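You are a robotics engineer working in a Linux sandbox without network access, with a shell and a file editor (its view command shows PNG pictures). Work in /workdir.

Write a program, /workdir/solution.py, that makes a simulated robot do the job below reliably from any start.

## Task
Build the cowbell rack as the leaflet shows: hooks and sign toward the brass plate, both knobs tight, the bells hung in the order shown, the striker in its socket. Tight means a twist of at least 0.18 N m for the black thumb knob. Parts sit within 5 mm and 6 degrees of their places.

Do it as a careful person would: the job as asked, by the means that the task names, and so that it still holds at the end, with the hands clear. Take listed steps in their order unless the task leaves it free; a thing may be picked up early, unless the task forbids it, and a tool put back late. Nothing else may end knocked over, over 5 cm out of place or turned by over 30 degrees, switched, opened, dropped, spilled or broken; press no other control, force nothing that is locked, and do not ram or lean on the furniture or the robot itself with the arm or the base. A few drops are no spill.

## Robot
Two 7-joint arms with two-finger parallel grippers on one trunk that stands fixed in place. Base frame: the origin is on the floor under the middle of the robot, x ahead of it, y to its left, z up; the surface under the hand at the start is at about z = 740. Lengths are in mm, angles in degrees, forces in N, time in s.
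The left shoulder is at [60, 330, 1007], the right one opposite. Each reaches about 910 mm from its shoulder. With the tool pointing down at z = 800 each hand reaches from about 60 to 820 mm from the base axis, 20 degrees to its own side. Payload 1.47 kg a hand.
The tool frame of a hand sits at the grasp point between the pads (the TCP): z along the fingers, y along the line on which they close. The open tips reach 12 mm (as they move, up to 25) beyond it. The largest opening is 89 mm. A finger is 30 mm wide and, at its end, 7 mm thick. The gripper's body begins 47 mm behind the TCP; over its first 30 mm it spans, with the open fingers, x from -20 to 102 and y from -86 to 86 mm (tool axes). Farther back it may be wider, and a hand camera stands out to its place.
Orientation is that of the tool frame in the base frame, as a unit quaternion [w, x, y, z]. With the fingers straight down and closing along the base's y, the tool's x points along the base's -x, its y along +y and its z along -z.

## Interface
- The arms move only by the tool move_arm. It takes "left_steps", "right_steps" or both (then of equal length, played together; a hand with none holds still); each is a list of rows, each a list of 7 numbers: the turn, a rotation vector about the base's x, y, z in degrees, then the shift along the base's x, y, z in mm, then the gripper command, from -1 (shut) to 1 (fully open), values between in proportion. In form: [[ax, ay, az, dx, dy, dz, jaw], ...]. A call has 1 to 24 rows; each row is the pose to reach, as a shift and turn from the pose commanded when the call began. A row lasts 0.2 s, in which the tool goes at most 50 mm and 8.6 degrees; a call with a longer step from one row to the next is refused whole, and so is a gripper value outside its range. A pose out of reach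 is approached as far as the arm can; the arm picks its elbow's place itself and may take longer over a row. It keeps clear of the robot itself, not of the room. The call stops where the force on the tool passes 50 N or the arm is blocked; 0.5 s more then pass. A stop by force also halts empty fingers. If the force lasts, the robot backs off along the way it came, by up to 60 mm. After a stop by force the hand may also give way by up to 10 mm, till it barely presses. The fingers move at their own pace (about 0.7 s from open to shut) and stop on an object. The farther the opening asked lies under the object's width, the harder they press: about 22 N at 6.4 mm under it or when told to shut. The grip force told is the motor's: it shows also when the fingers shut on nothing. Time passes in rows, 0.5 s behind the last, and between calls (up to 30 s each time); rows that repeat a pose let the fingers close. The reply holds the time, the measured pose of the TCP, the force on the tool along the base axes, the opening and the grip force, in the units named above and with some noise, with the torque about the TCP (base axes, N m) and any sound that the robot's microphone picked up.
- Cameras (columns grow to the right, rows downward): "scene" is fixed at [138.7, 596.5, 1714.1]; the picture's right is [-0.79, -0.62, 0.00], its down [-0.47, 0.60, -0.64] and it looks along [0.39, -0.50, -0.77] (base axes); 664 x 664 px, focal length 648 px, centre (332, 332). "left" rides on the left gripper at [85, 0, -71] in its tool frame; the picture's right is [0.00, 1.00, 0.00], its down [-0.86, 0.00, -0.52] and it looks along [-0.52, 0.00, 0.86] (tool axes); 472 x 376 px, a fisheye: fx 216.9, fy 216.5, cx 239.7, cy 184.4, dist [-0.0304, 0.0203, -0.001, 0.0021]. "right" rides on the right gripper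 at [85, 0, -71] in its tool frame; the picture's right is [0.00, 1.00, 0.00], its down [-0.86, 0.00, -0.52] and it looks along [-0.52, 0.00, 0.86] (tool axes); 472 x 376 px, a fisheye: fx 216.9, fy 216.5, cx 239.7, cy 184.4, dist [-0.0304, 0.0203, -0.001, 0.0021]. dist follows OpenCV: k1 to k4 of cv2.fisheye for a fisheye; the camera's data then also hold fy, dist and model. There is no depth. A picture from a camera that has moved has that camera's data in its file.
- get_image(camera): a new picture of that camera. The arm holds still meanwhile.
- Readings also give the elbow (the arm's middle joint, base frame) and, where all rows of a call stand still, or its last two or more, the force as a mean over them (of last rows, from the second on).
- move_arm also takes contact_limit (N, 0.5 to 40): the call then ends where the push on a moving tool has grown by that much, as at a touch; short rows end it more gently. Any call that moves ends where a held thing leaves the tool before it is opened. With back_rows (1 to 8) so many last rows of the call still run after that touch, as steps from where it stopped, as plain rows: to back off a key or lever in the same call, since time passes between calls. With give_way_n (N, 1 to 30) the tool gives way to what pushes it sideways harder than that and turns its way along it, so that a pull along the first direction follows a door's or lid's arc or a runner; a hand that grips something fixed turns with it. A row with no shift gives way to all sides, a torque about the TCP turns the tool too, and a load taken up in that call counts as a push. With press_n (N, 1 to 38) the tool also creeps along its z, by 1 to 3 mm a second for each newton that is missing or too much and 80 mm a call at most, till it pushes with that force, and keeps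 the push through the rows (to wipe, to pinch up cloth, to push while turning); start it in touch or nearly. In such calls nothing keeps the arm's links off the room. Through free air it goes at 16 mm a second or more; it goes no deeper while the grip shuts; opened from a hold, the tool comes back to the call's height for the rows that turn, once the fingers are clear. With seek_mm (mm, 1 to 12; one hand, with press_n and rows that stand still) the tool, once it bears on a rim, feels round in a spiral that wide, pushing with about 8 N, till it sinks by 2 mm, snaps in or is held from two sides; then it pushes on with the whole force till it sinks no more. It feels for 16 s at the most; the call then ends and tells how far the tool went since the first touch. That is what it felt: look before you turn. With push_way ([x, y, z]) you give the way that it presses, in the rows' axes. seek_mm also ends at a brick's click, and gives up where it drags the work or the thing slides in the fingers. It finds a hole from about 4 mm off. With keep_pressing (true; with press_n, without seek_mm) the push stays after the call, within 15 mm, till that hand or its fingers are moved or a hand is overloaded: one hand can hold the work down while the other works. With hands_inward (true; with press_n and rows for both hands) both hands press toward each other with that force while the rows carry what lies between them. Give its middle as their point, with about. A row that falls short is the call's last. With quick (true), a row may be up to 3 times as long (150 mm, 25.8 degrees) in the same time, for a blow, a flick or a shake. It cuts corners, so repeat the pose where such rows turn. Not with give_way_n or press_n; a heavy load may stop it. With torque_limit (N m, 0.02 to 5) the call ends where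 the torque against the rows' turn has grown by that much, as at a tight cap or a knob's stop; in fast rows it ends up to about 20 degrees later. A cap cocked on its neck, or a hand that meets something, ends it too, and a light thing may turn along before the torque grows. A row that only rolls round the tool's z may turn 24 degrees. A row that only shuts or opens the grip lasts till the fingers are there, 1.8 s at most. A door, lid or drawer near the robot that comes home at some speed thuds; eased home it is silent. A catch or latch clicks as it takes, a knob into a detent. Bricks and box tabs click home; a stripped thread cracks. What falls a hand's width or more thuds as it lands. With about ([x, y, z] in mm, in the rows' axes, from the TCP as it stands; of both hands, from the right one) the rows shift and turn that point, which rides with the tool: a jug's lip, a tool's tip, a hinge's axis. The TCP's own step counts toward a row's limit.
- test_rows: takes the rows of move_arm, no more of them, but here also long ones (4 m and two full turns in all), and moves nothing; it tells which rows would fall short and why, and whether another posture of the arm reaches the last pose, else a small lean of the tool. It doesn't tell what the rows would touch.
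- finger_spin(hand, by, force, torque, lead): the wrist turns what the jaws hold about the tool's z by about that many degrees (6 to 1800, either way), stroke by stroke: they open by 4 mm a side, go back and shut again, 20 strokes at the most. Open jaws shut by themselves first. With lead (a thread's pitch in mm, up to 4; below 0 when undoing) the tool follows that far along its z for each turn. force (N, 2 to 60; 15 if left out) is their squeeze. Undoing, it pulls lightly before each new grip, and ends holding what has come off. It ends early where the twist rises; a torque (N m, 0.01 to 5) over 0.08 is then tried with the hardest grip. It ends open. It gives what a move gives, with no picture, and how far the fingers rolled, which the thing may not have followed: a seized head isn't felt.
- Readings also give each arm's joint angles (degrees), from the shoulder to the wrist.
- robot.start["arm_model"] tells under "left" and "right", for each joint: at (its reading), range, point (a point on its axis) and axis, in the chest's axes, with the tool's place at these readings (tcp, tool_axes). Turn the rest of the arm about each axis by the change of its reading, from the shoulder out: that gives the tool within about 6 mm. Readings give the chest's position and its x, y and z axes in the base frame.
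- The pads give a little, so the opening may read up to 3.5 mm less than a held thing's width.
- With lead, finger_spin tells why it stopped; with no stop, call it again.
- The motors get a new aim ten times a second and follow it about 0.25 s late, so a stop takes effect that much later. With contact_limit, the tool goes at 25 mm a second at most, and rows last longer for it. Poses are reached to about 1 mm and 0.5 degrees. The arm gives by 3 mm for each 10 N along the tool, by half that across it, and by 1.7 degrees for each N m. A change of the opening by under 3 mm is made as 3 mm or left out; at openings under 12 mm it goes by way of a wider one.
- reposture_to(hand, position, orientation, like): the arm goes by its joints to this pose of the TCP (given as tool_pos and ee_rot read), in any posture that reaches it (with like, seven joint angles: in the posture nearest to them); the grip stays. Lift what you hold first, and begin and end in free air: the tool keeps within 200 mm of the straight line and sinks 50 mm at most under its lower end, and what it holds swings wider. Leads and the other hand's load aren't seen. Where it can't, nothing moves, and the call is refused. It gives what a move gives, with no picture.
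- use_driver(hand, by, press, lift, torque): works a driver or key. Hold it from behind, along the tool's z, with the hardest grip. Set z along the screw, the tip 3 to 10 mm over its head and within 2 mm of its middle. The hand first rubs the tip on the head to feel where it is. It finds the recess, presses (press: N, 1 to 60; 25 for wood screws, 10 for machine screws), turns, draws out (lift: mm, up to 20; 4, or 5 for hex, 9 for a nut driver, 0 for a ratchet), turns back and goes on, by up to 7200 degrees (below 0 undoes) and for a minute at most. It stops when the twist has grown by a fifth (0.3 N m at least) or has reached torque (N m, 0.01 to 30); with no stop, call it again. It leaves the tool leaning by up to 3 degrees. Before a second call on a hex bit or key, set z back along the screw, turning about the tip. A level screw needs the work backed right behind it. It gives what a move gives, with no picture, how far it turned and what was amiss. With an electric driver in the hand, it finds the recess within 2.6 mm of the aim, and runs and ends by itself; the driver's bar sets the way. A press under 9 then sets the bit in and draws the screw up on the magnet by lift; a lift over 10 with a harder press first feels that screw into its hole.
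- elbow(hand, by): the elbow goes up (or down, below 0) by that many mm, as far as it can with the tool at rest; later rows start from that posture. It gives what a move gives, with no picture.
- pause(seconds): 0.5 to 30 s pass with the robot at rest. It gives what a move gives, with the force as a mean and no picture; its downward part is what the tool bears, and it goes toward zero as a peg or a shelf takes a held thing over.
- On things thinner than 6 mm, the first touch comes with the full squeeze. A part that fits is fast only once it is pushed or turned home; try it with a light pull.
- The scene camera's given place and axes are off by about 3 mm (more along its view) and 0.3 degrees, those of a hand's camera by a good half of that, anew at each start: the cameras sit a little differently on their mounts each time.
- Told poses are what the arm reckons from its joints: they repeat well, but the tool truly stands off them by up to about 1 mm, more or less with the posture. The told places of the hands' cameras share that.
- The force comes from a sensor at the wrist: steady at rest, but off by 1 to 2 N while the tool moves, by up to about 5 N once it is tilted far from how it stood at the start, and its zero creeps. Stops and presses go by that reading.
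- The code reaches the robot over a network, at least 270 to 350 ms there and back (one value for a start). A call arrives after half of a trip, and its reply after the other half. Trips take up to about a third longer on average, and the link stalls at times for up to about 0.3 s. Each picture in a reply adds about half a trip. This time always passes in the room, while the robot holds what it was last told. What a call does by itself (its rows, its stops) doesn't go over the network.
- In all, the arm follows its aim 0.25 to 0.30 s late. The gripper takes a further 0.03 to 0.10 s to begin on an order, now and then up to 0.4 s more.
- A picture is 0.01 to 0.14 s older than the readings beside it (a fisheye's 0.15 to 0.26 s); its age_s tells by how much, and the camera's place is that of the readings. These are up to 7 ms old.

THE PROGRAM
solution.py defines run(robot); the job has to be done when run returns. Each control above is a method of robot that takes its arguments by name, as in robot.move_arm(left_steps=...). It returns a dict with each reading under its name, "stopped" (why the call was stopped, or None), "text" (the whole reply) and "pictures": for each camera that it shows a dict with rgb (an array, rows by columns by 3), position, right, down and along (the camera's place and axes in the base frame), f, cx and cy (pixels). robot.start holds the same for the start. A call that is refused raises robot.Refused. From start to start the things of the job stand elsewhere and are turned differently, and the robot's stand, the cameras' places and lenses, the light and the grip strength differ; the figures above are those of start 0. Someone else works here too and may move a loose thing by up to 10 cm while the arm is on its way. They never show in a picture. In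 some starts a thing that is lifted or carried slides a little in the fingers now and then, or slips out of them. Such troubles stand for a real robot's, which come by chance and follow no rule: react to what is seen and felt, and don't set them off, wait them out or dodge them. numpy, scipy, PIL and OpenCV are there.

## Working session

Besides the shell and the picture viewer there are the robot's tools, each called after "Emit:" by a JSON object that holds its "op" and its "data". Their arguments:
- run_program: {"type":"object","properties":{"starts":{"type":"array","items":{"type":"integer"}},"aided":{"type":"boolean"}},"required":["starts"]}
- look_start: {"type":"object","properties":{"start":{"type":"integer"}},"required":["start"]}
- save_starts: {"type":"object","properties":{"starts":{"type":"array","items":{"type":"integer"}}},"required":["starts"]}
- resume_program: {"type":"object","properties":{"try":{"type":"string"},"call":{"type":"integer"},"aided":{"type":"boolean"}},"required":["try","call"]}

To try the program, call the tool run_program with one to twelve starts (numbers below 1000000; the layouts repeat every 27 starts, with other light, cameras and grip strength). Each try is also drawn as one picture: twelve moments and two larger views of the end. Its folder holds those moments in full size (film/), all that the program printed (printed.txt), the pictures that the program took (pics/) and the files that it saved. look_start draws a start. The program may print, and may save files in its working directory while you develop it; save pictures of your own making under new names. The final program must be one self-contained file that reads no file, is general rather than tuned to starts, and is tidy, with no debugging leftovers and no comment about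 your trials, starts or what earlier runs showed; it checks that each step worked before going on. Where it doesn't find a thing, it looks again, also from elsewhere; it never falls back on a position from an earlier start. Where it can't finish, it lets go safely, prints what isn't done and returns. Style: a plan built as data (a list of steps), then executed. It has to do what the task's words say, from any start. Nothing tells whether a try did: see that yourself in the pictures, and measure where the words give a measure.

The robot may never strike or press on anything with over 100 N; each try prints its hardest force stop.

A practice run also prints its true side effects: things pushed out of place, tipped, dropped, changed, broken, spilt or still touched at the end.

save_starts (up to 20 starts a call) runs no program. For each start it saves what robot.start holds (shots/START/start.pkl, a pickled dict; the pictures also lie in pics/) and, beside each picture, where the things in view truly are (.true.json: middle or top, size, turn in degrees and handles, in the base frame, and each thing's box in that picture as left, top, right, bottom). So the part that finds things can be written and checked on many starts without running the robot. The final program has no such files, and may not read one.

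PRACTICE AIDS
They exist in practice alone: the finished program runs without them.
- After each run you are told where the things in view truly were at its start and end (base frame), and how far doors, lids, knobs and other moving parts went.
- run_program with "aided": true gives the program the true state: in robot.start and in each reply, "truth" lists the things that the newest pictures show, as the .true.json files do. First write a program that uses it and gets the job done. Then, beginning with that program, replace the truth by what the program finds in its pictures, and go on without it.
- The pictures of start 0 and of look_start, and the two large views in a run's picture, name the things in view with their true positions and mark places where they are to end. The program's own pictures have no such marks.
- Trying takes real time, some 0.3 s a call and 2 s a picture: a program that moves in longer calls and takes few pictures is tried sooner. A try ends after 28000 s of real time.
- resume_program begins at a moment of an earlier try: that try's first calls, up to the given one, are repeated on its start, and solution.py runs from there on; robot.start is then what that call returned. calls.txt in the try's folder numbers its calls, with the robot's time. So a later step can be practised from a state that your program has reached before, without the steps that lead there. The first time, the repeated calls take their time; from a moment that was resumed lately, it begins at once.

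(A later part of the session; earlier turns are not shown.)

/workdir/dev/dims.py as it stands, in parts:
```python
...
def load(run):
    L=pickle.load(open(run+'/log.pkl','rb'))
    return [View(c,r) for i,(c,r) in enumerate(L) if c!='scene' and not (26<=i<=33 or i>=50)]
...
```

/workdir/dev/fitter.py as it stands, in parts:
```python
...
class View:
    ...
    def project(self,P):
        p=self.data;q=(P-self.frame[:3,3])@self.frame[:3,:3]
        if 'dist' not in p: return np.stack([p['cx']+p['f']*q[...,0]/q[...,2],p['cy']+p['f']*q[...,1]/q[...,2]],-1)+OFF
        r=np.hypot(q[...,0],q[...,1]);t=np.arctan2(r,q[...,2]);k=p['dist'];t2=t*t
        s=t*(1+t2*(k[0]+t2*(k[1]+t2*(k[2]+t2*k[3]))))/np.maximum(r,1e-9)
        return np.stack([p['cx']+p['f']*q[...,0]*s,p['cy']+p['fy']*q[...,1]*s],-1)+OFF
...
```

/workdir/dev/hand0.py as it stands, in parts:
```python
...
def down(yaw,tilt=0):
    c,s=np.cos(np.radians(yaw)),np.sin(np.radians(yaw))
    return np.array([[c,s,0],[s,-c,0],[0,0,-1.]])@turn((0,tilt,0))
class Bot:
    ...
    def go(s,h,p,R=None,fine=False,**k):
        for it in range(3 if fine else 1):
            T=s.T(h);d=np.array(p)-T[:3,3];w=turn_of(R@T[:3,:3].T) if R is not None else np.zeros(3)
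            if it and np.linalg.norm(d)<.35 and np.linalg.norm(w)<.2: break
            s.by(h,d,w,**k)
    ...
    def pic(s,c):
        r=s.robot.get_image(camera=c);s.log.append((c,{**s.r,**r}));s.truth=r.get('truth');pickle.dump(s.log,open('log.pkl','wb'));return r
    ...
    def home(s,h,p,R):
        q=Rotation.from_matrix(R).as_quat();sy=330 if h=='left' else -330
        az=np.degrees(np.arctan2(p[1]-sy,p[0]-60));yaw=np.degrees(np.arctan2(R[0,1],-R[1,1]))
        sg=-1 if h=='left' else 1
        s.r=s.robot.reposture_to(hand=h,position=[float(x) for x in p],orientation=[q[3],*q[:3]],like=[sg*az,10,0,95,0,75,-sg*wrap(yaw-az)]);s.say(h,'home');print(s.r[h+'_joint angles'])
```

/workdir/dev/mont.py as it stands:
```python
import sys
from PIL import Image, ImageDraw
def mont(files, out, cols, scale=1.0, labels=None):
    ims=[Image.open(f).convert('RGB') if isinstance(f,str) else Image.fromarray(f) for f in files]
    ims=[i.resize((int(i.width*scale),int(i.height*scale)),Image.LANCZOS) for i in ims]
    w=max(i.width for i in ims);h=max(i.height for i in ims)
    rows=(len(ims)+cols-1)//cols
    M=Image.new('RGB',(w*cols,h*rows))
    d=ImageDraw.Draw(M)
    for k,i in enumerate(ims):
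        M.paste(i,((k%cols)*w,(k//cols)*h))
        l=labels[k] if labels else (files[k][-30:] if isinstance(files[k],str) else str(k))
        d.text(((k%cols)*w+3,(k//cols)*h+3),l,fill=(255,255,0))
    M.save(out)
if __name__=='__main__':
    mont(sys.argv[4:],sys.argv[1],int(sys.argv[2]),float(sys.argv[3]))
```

View /workdir/v/g.png

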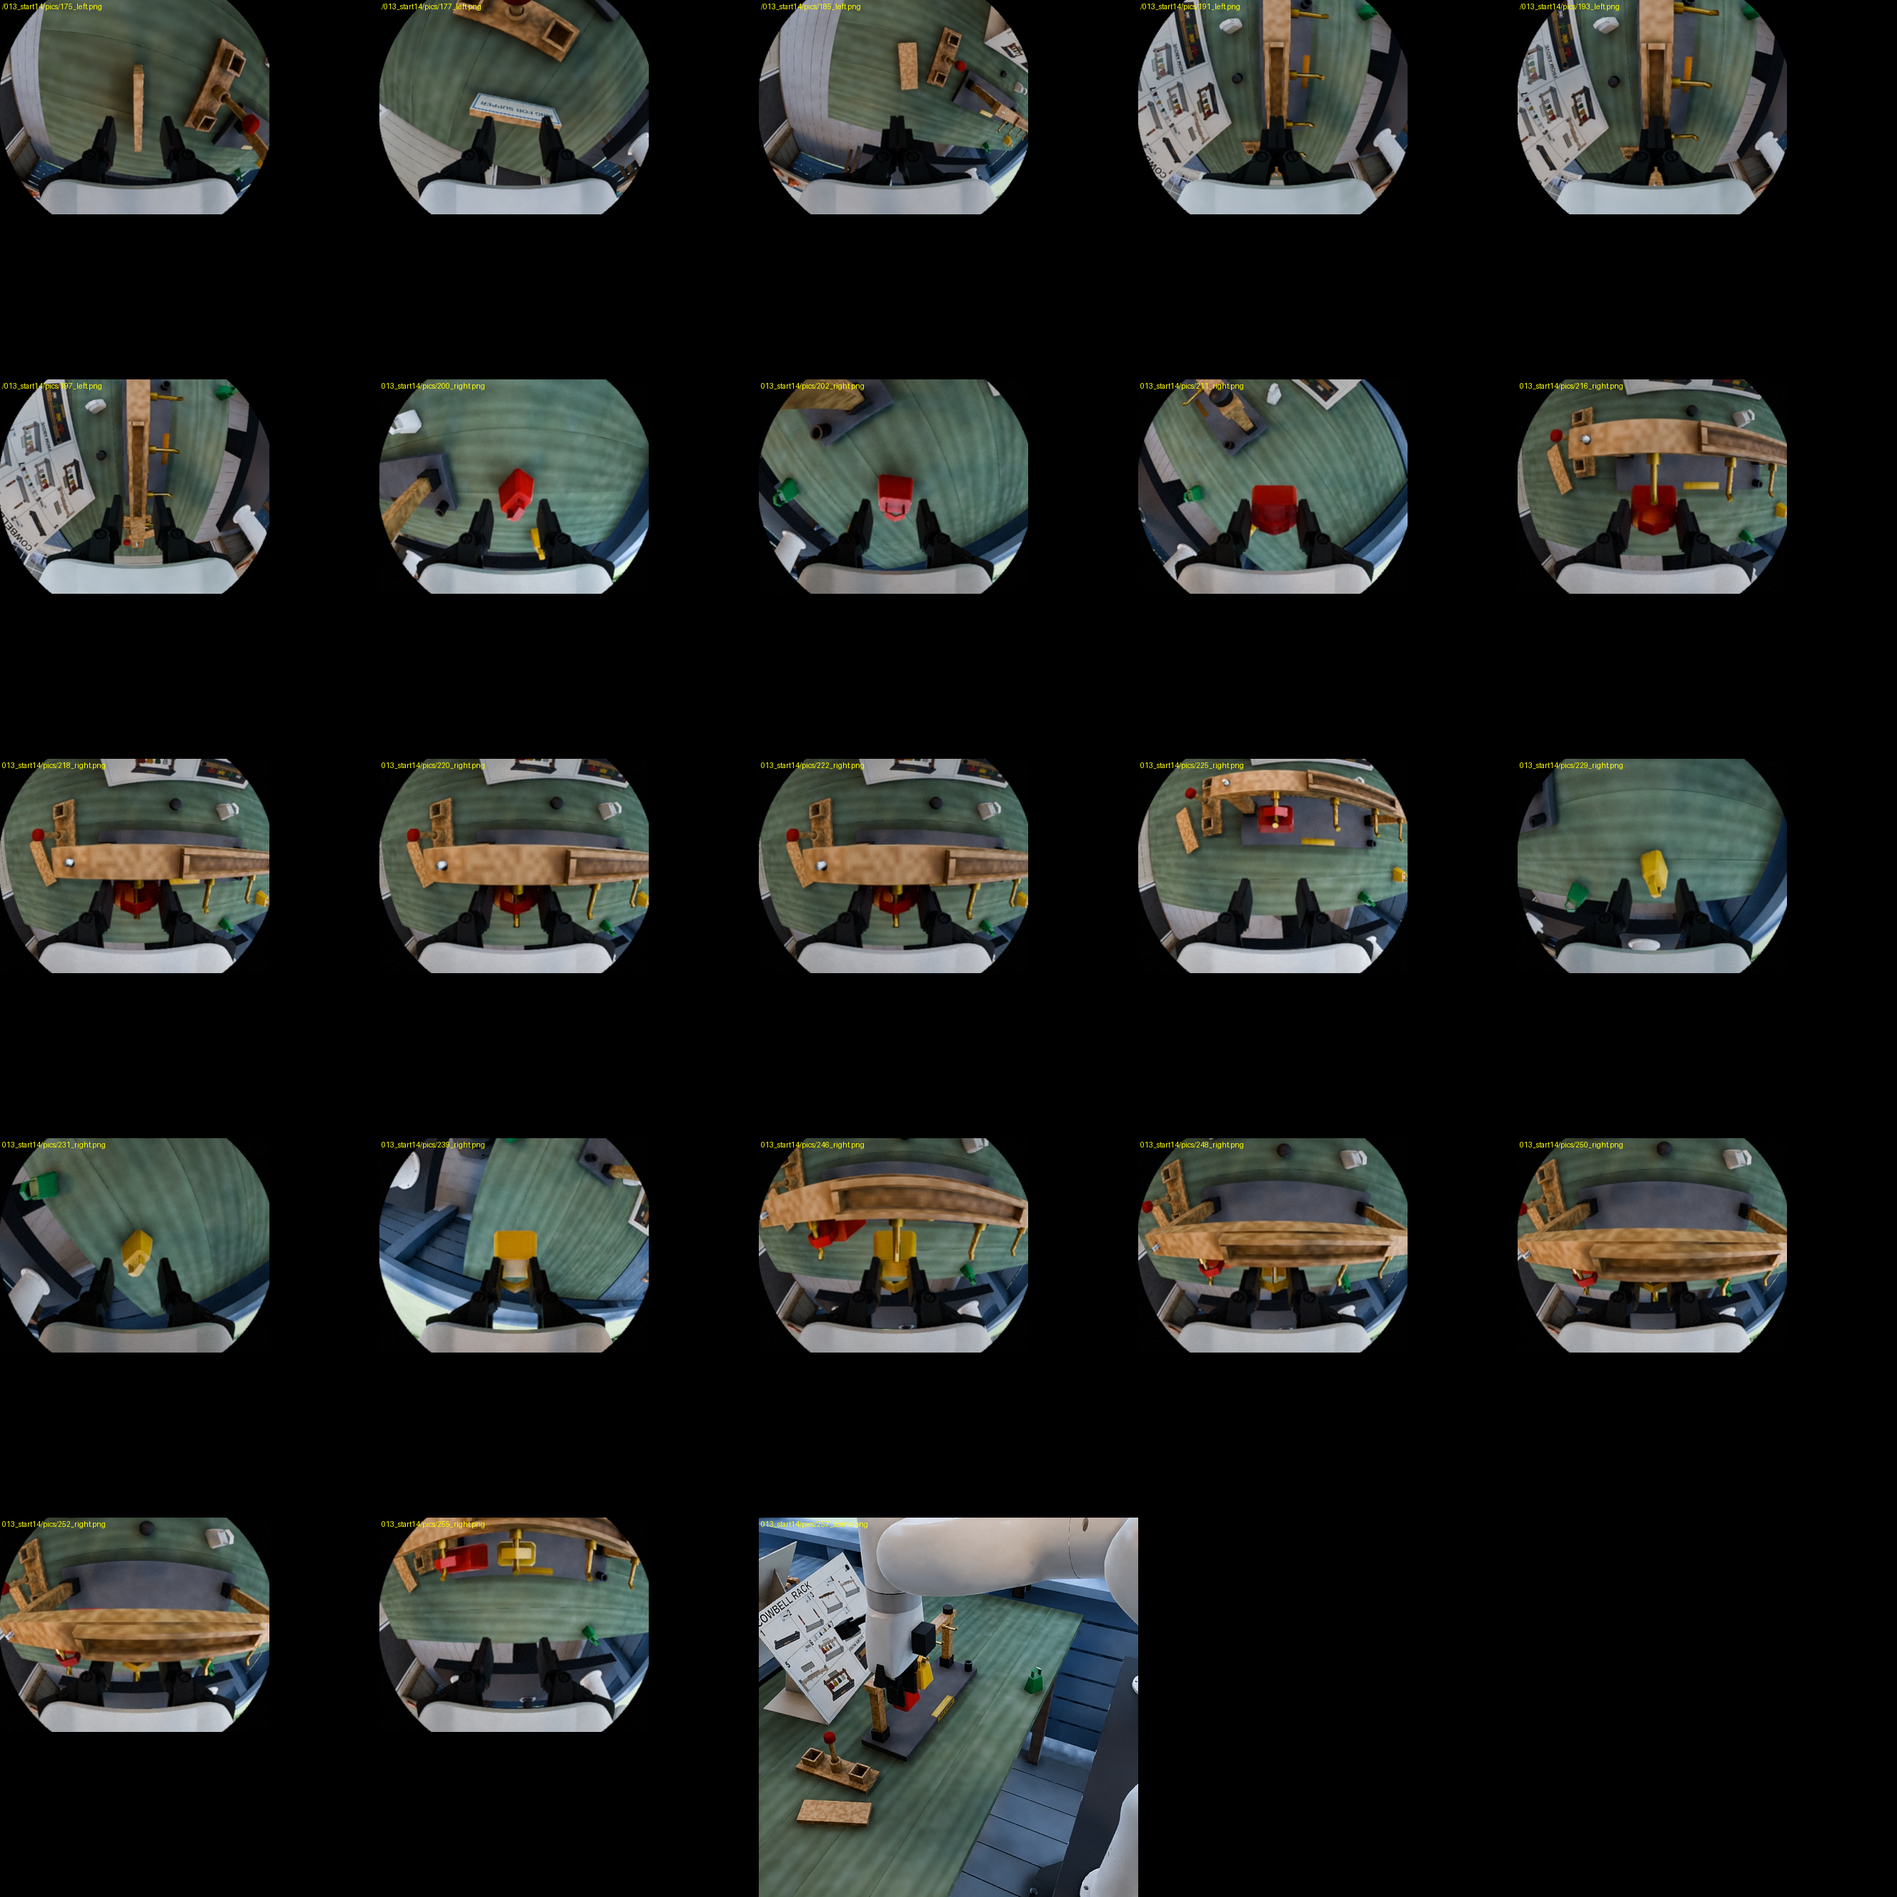

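```bash
cd /workdir
for r in 005_start1 006_start1 007_start10 008_start10; do echo == $r; cut -c1-170 runs/$r/printed.txt | tail -14; done; tail -22 runs/007_start10/solution.py; python - <<'E'
import pickle
s=pickle.load(open('/workdir/shots/14/start.pkl','rb'))
for h in ('left','right'):
    print(s['arm_model'][h])
print(list(s))
E
```

```text
== 005_start1
left_joint angles: [153.2, -78.0, -35.0, 87.2, -73.2, 144.0, -164.0]
left_elbow: [321.0, 428.1, 1110.1]
right_tool_pos: [426.6, -178.6, 1020.5]
right_ee_rot: [0.0, 0.0, 1.0, 0.0]
right_wrist_force: [0.1, 0.1, 0.2]
right_mean force: [0.22, 0.06, 0.23]
right_torque: [-0.01, 0.02, 0.01]
right_grip_width: 89.0
right_grasp_force: 0.0
right_joint angles: [81.9, -26.4, -49.9, 123.5, -20.6, 75.2, -139.4]
right_elbow: [86.0, -435.1, 1284.0]
left joints allow a turn about the tool's z of: [10.0, -360.0]
chest position: [0.0, -0.2, 1007.0]
chest axes: [[1.0, 0.0, 0.0], [0.0, 1.0, 0.0], [0.0, 0.0, 1.0]]
== 006_start1
lift left t 23.6 [816.3, 184.3, 788.9] F [1.8, 2.2, -7.5] M [-0.19, -0.03, -0.08] w 30.4 23.0 J7 39.7  
lift left t 25.4 [815.8, 184.2, 790.5] F [-0.1, 1.5, -12.6] M [0.07, 0.12, 0.12] w 30.4 23.3 J7 39.6  
 left t 27.2 [816.2, 184.5, 789.1] F [-4.4, 3.1, -0.4] M [-0.21, 0.1, -0.21] w 30.4 22.6 J7 39.6  
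pull left t 29.2 [800.0, 184.7, 788.9] F [5.2, 1.5, -2.1] M [0.04, -0.02, 0.61] w 30.7 22.6 J7 43.4  
  TRUTH slate rack base [810.0, 15.0, 765.0] -80.0 0 [740.0, 790.0] {}
pull left t 31.8 [779.8, 184.4, 789.0] F [6.0, 1.2, -1.9] M [0.03, 0.03, 0.89] w 32.0 22.4 J7 45.4  
  TRUTH slate rack base [800.0, 16.0, 765.0] -77.0 0 [740.0, 790.0] {}
pull left t 34.3 [760.3, 183.5, 789.2] F [5.4, 0.6, -2.1] M [0.04, -0.17, 0.85] w 33.6 22.6 J7 47.2  
  TRUTH slate rack base [790.0, 16.0, 765.0] -74.0 0 [740.0, 790.0] {}
pull left t 36.8 [740.0, 181.7, 789.1] F [5.6, -2.3, -2.6] M [0.1, -0.02, 0.86] w 34.9 23.2 J7 48.7  
  TRUTH slate rack base [780.0, 16.0, 765.0] -71.0 0 [740.0, 790.0] {}
grip left t 39.5 [736.5, 183.2, 788.6] F [-0.3, 0.1, -0.1] M [-0.04, -0.01, 0.0] w 60.2 0.0 J7 47.2  
 left t 41.6 [736.6, 183.3, 908.5] F [-0.5, 0.4, -0.1] M [-0.07, -0.03, -0.03] w 60.2 0.0 J7 40.2  
  TRUTH slate rack base [780.0, 16.0, 765.0] -71.0 0 [740.0, 790.0] {}
== 007_start10
 right t 13.9 [724.3, -248.0, 788.5] F [0.0, -0.5, 0.3] M [0.07, 0.01, 0.02] w 45.3 0.2 J7 11.2  
 right t 15.5 [725.0, -248.9, 787.2] F [-0.1, -0.6, 0.2] M [0.09, -0.01, 0.03] w 45.3 0.0 J7 11.2  
grip right t 17.3 [725.1, -248.6, 788.3] F [2.7, 0.2, 1.3] M [0.03, 0.0, 0.11] w 22.1 28.0 J7 11.2  
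pull right t 20.3 [677.7, -241.0, 788.5] F [6.8, -1.3, 0.5] M [-0.02, -0.14, 0.03] w 21.6 28.2 J7 14.0  
  TRUTH slate rack base [756.0, -75.0, 765.0] -97.0 0 [740.0, 790.0] {}
pull right t 23.1 [627.0, -229.3, 787.4] F [-0.4, 0.1, 0.4] M [-0.02, -0.05, 0.0] w 0.0 22.9 J7 16.9 stopped in row 9 (right hand): the held thing left the tool; the comm
  TRUTH slate rack base [743.0, -73.0, 765.0] -101.0 0 [740.0, 790.0] {}
pull right t 26.2 [577.6, -219.4, 787.6] F [0.0, -0.4, 0.5] M [0.05, 0.02, 0.02] w 0.0 22.3 J7 20.9  
  TRUTH slate rack base [743.0, -73.0, 765.0] -101.0 0 [740.0, 790.0] {}
pull right t 29.2 [527.3, -209.5, 787.6] F [0.1, -0.3, 0.6] M [0.04, 0.03, 0.01] w 0.0 22.5 J7 26.4  
  TRUTH slate rack base [743.0, -73.0, 765.0] -101.0 0 [740.0, 790.0] {}
grip right t 31.4 [527.0, -209.2, 787.4] F [0.1, -0.3, 0.4] M [0.04, 0.03, 0.01] w 60.0 0.0 J7 26.5  
 right t 33.5 [527.0, -209.3, 907.2] F [0.5, -0.2, 0.3] M [0.03, 0.07, 0.02] w 60.0 0.0 J7 21.5  
  TRUTH slate rack base [743.0, -73.0, 765.0] -101.0 0 [740.0, 790.0] {}
== 008_start10
grip right t 15.9 [725.1, -248.7, 788.6] F [5.1, 0.0, 0.1] M [0.03, 0.04, 0.0] w 21.6 27.3 J7 -72.4  
pull right t 19.0 [679.6, -233.2, 785.4] F [4.3, -4.1, 0.3] M [-0.03, -0.14, -0.11] w 22.1 28.3 J7 -69.5  
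  TRUTH slate rack base [751.0, -70.0, 765.0] -99.0 0 [740.0, 790.0] {}
pull right t 22.0 [634.8, -210.1, 785.2] F [4.7, -1.2, 0.4] M [-0.01, -0.17, 0.03] w 21.6 28.0 J7 -66.8  
  TRUTH slate rack base [727.0, -59.0, 765.0] -107.0 0 [740.0, 790.0] {}
pull right t 25.0 [590.3, -188.0, 785.3] F [5.7, 2.2, 0.2] M [0.08, -0.18, -0.01] w 21.2 27.8 J7 -63.5  
  TRUTH slate rack base [703.0, -51.0, 765.0] -115.0 0 [740.0, 790.0] {}
pull right t 28.1 [545.5, -168.9, 785.3] F [6.5, 2.3, -1.2] M [0.04, -0.1, -0.14] w 21.6 27.7 J7 -59.5  
  TRUTH slate rack base [675.0, -47.0, 765.0] -122.0 0 [740.0, 790.0] {}
pull right t 31.1 [500.7, -148.5, 785.5] F [7.4, 2.5, -1.1] M [0.1, -0.11, -0.05] w 22.1 27.9 J7 -55.4  
  TRUTH slate rack base [644.0, -44.0, 765.0] -129.0 0 [740.0, 790.0] {}
grip right t 33.7 [500.7, -148.5, 785.4] F [0.2, -0.1, 0.2] M [-0.02, -0.01, 0.01] w 59.6 0.1 J7 -55.4  
 right t 35.9 [499.3, -148.8, 907.9] F [0.3, -0.2, 0.1] M [0.02, 0.05, 0.01] w 59.6 0.1 J7 -56.9  
  TRUTH slate rack base [644.0, -44.0, 765.0] -129.0 0 [740.0, 790.0] {}
import sys; sys.path.insert(0,'/workdir/dev')
from hand0 import *
def run(robot):
    b=Bot(robot);h='right'
    B=standing(774,-77,740,-92)
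    p=carry(B,[173,-43.7,40])
    b.home(h,[560,-250,1050],down(0))
    b.grip(h,45)
    R=down(0,15)
    b.go(h,p+[-30,0,150],R); b.go(h,p+[0,0,60],R); b.pic(h); b.tell('base')
    b.go(h,p+[0,0,8],R,fine=True)
    b.grip(h,0); b.pic(h)
    for i in range(4): b.by(h,[-50,10,0],v=6,hold=0,tag='pull'); b.pic(h); b.tell('base')
    b.grip(h,60); b.by(h,[0,0,120]); b.pic(h); b.tell('base')
{'at': [40.34, -10.64, -12.78, 117.63, -2.51, 72.76, -151.54], 'range': [[-175.0, 175.0], [-116.0, 118.0], [-175.0, 175.0], [-3.0, 181.0], [-175.0, 175.0], [-95.0, 178.0], [-175.0, 175.0]], 'point': [[60.0, 330.0, 0.0], [60.0, 330.0, 0.0], [18.8, 365.0, 288.0], [64.6, 341.3, 297.4], [373.8, 177.1, 269.9], [373.8, 177.1, 269.9], [440.7, 140.9, 173.0]], 'axis': [[0.0, 0.0, -1.0], [0.6474, 0.7622, 0.0], [0.1408, -0.1196, -0.9828], [0.4657, 0.884, -0.0408], [-0.8393, 0.4559, 0.2962], [0.4775, 0.8786, 0.001], [-0.0007, -0.0008, 1.0]], 'slides': [False, False, False, False, False, False, False], 'tcp': [440.8, 141.0, 23.2], 'tool_axes': [[-1.0, 0.0011, -0.0007], [0.0011, 1.0, 0.0008], [0.0007, 0.0008, -1.0]]}
{'at': [75.97, -38.87, -43.86, 124.74, -25.82, 85.73, -138.8], 'range': [[-175.0, 175.0], [-116.0, 118.0], [-175.0, 175.0], [-3.0, 181.0], [-175.0, 175.0], [-95.0, 178.0], [-175.0, 175.0]], 'point': [[60.0, -330.0, 0.0], [60.0, -330.0, 0.0], [15.4, -508.4, 228.1], [57.9, -488.6, 251.9], [341.0, -285.9, 296.8], [341.0, -285.9, 296.8], [398.4, -235.7, 200.0]], 'axis': [[0.0, 0.0, 1.0], [-0.9702, 0.2425, 0.0], [-0.1522, -0.6089, 0.7786], [-0.5688, 0.6982, 0.4348], [0.7509, 0.6565, -0.0718], [-0.6582, 0.7529, 0.0005], [0.0016, 0.0021, -1.0]], 'slides': [False, False, False, False, False, False, False], 'tcp': [398.7, -235.4, 50.2], 'tool_axes': [[-1.0, 0.0007, -0.0016], [0.0007, 1.0, 0.0021],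 [0.0016, 0.0021, -1.0]]}
['stopped', 'text', 't', 'left_tool_pos', 'left_ee_rot', 'left_wrist_force', 'left_torque', 'left_grip_width', 'left_grasp_force', 'left_joint angles', 'left_elbow', 'right_tool_pos', 'right_ee_rot', 'right_wrist_force', 'right_torque', 'right_grip_width', 'right_grasp_force', 'right_joint angles', 'right_elbow', 'chest position', 'chest axes', 'pictures', 'arm_model']
```

```bash
cd /workdir; python - <<'E'
import pickle,numpy as np
A=[]
for s in range(40):
    r=pickle.load(open(f'shots/{s}/start.pkl','rb'))
    A.append(r['left_tool_pos']+r['right_tool_pos']+[r['left_joint angles'][6],r['right_joint angles'][6]]+r['chest position']+r['arm_model']['left']['point'][0])
A=np.array(A);np.set_printoptions(suppress=True,linewidth=200);print(A.min(0));print(A.max(0))
E
cat dev/util.py; cat > /tmp/a.py <<'E'
import sys; sys.path.insert(0,'/workdir/dev')
from quick import *
from mont import mont
ims=[]
for s in range(12):
    r=pickle.load(open(f'/workdir/shots/{s}/start.pkl','rb'));v=View('scene',r)
    y,x=np.meshgrid(np.arange(1000,-1000,-4.),np.arange(1400,0,-4.))
    uv=v.project(np.stack([x,y,0*x+740],-1)).astype('f4');im=cv2.remap(v.rgb,uv[...,0],uv[...,1],cv2.INTER_LINEAR)
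    for k in(-500,0,500): cv2.line(im,((1000-k)//4,0),((1000-k)//4,400),(255,0,0))
    for k in(350,1000): cv2.line(im,(0,(1400-k)//4),(500,(1400-k)//4),(255,0,0))
    ims.append(im)
mont(ims,'/workdir/v/g.png',4,1)
E
python /tmp/a.py
```

```text
[ 312.5   26.8  983.9  356.4 -474.1  983.5 -155.3 -158.6   -0.2   -0.2 1006.7   60.   330.     0. ]
[ 533.7  640.9 1091.6  571.7  -59.3 1092.7  159.4  159.9    0.2    0.2 1007.2   60.   330.     0. ]
import sys,pickle,json,glob
sys.path.insert(0,'/workdir/dev')
from geo import *
from mont import mont
from PIL import Image
def proj(p,P):
    A=np.array([p['right'],p['down'],p['along']],float)
    q=(np.asarray(P,float)-p['position'])@A.T
    if 'dist' not in p: return np.stack([p['cx']+p['f']*q[...,0]/q[...,2],p['cy']+p['f']*q[...,1]/q[...,2]],-1)
    r=np.hypot(q[...,0],q[...,1]);t=np.arctan2(r,q[...,2]);k=p['dist'];t2=t*t
    s=t*(1+t2*(k[0]+t2*(k[1]+t2*(k[2]+t2*k[3]))))/np.maximum(r,1e-9)
    return np.stack([p['cx']+p['f']*q[...,0]*s,p['cy']+p['fy']*q[...,1]*s],-1)
def rect(p,F,xr,yr,s=4,grid=10,gamma=.7):
    xs=np.arange(xr[0],xr[1],1/s);ys=np.arange(yr[1],yr[0],-1/s)
    X,Y=np.meshgrid(xs,ys);P=carry(F,np.stack([X,Y,0*X],-1))
    uv=proj(p,P).astype('f4')
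    im=cv2.remap(p['rgb'],uv[...,0],uv[...,1],cv2.INTER_CUBIC)
    im=((im/255.)**gamma*255).astype('u1')
    for x in range(int(np.ceil(xr[0]/grid))*grid,xr[1],grid):
        for y in range(int(np.ceil(yr[0]/grid))*grid,yr[1],grid):
            cv2.circle(im,(int((x-xr[0])*s),int((yr[1]-y)*s)),2 if x%50==0 and y%50==0 else 1,(0,255,255),-1)
    return im
```

View /workdir/v/g.png

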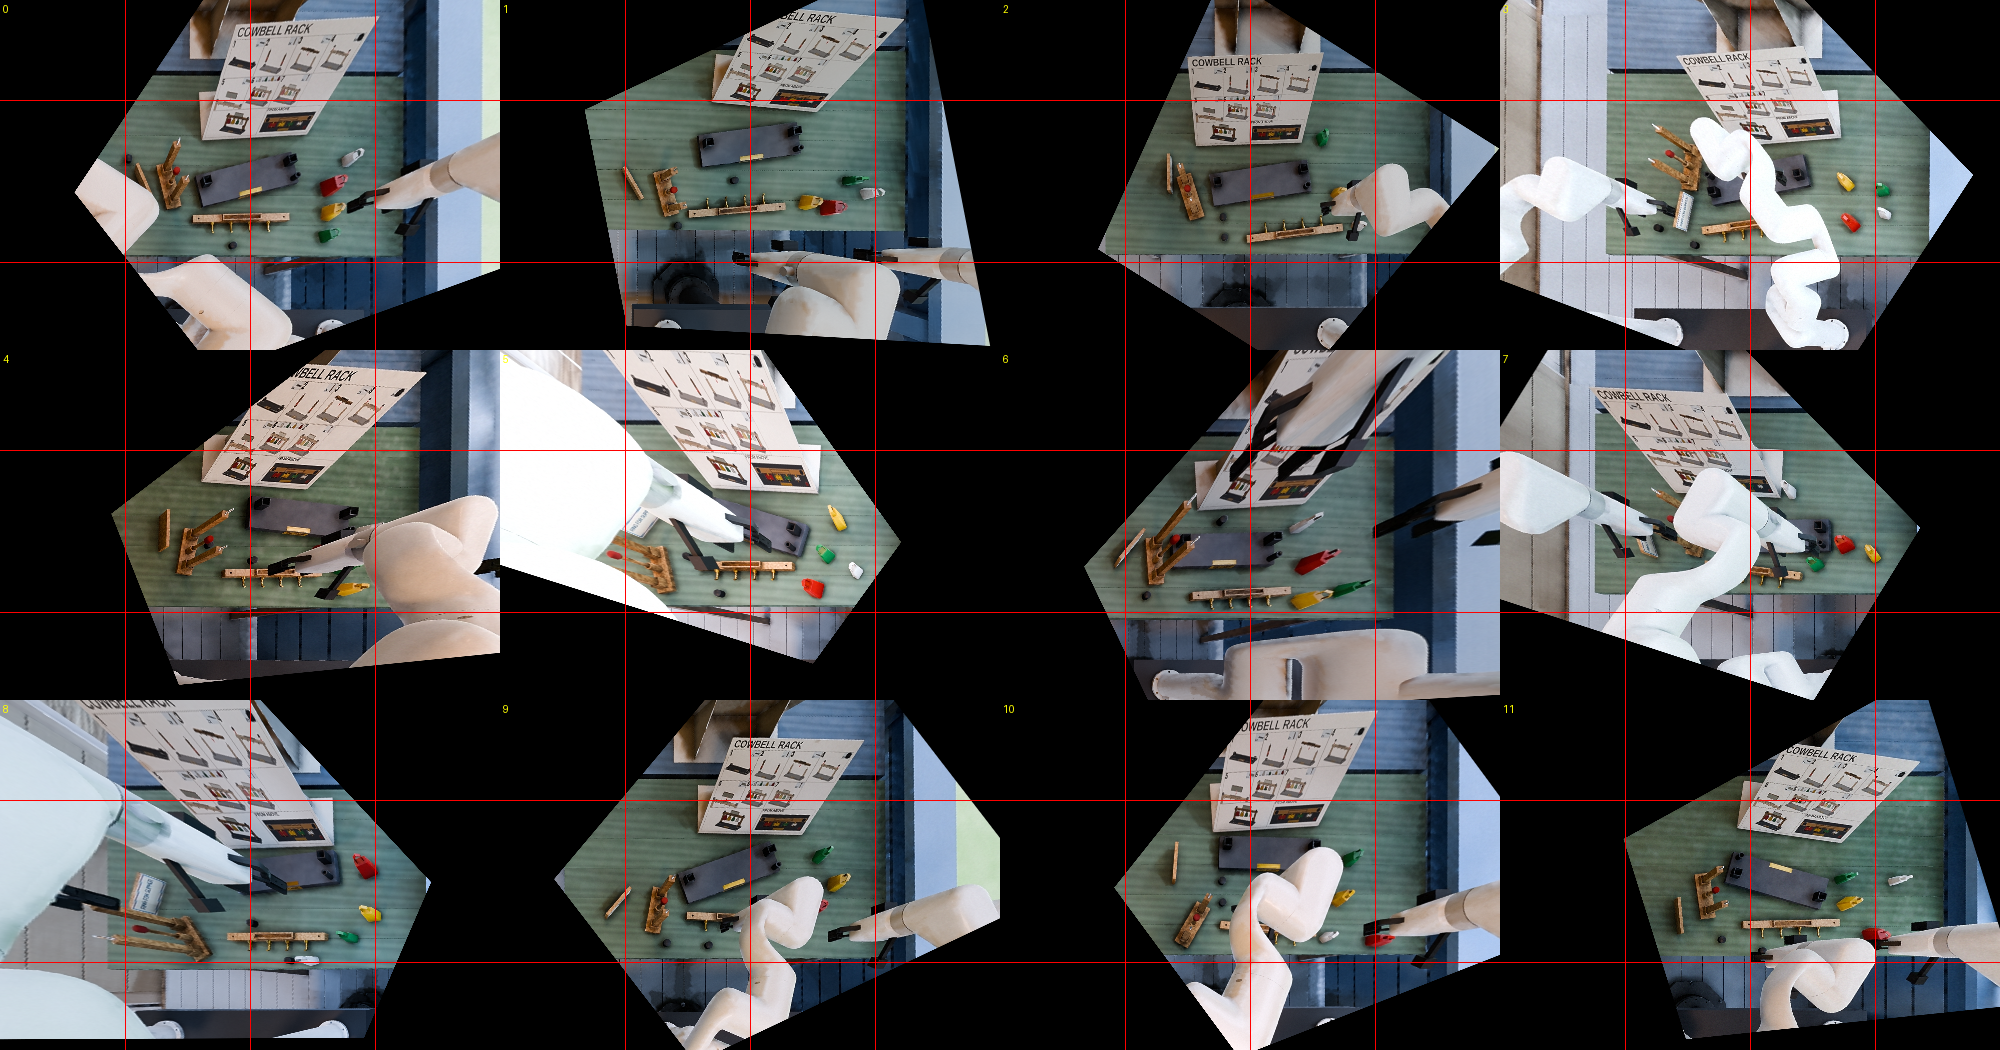

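```bash
cd /workdir
cat > solution.py <<'E'
import sys; sys.path.insert(0,'/workdir/dev')
from quick import *
def run(robot):
    b=Bot(robot)
    for h,s in(('right',-1),('left',1)):
        try: b.home(h,[330,s*450,1070],down(0))
        except robot.Refused as e: print('refused',e)
    for h,s in(('right',-1),('left',1)):
        for p,yaw in[((490,370),70),((670,280),0),((620,80),-60),((460,110),-130)]:
            b.go(h,[p[0],s*p[1],995],down(s*yaw,25));b.pic(h);print(b.r[h+'_tool_pos'],b.r[h+'_joint angles'],b.r[h+'_elbow'])
        b.go(h,[420,s*330,1040],down(-s*50,10));b.go(h,[330,s*450,1070],down(0))
    b.pic('scene')
E
```

```text
(no output)
```

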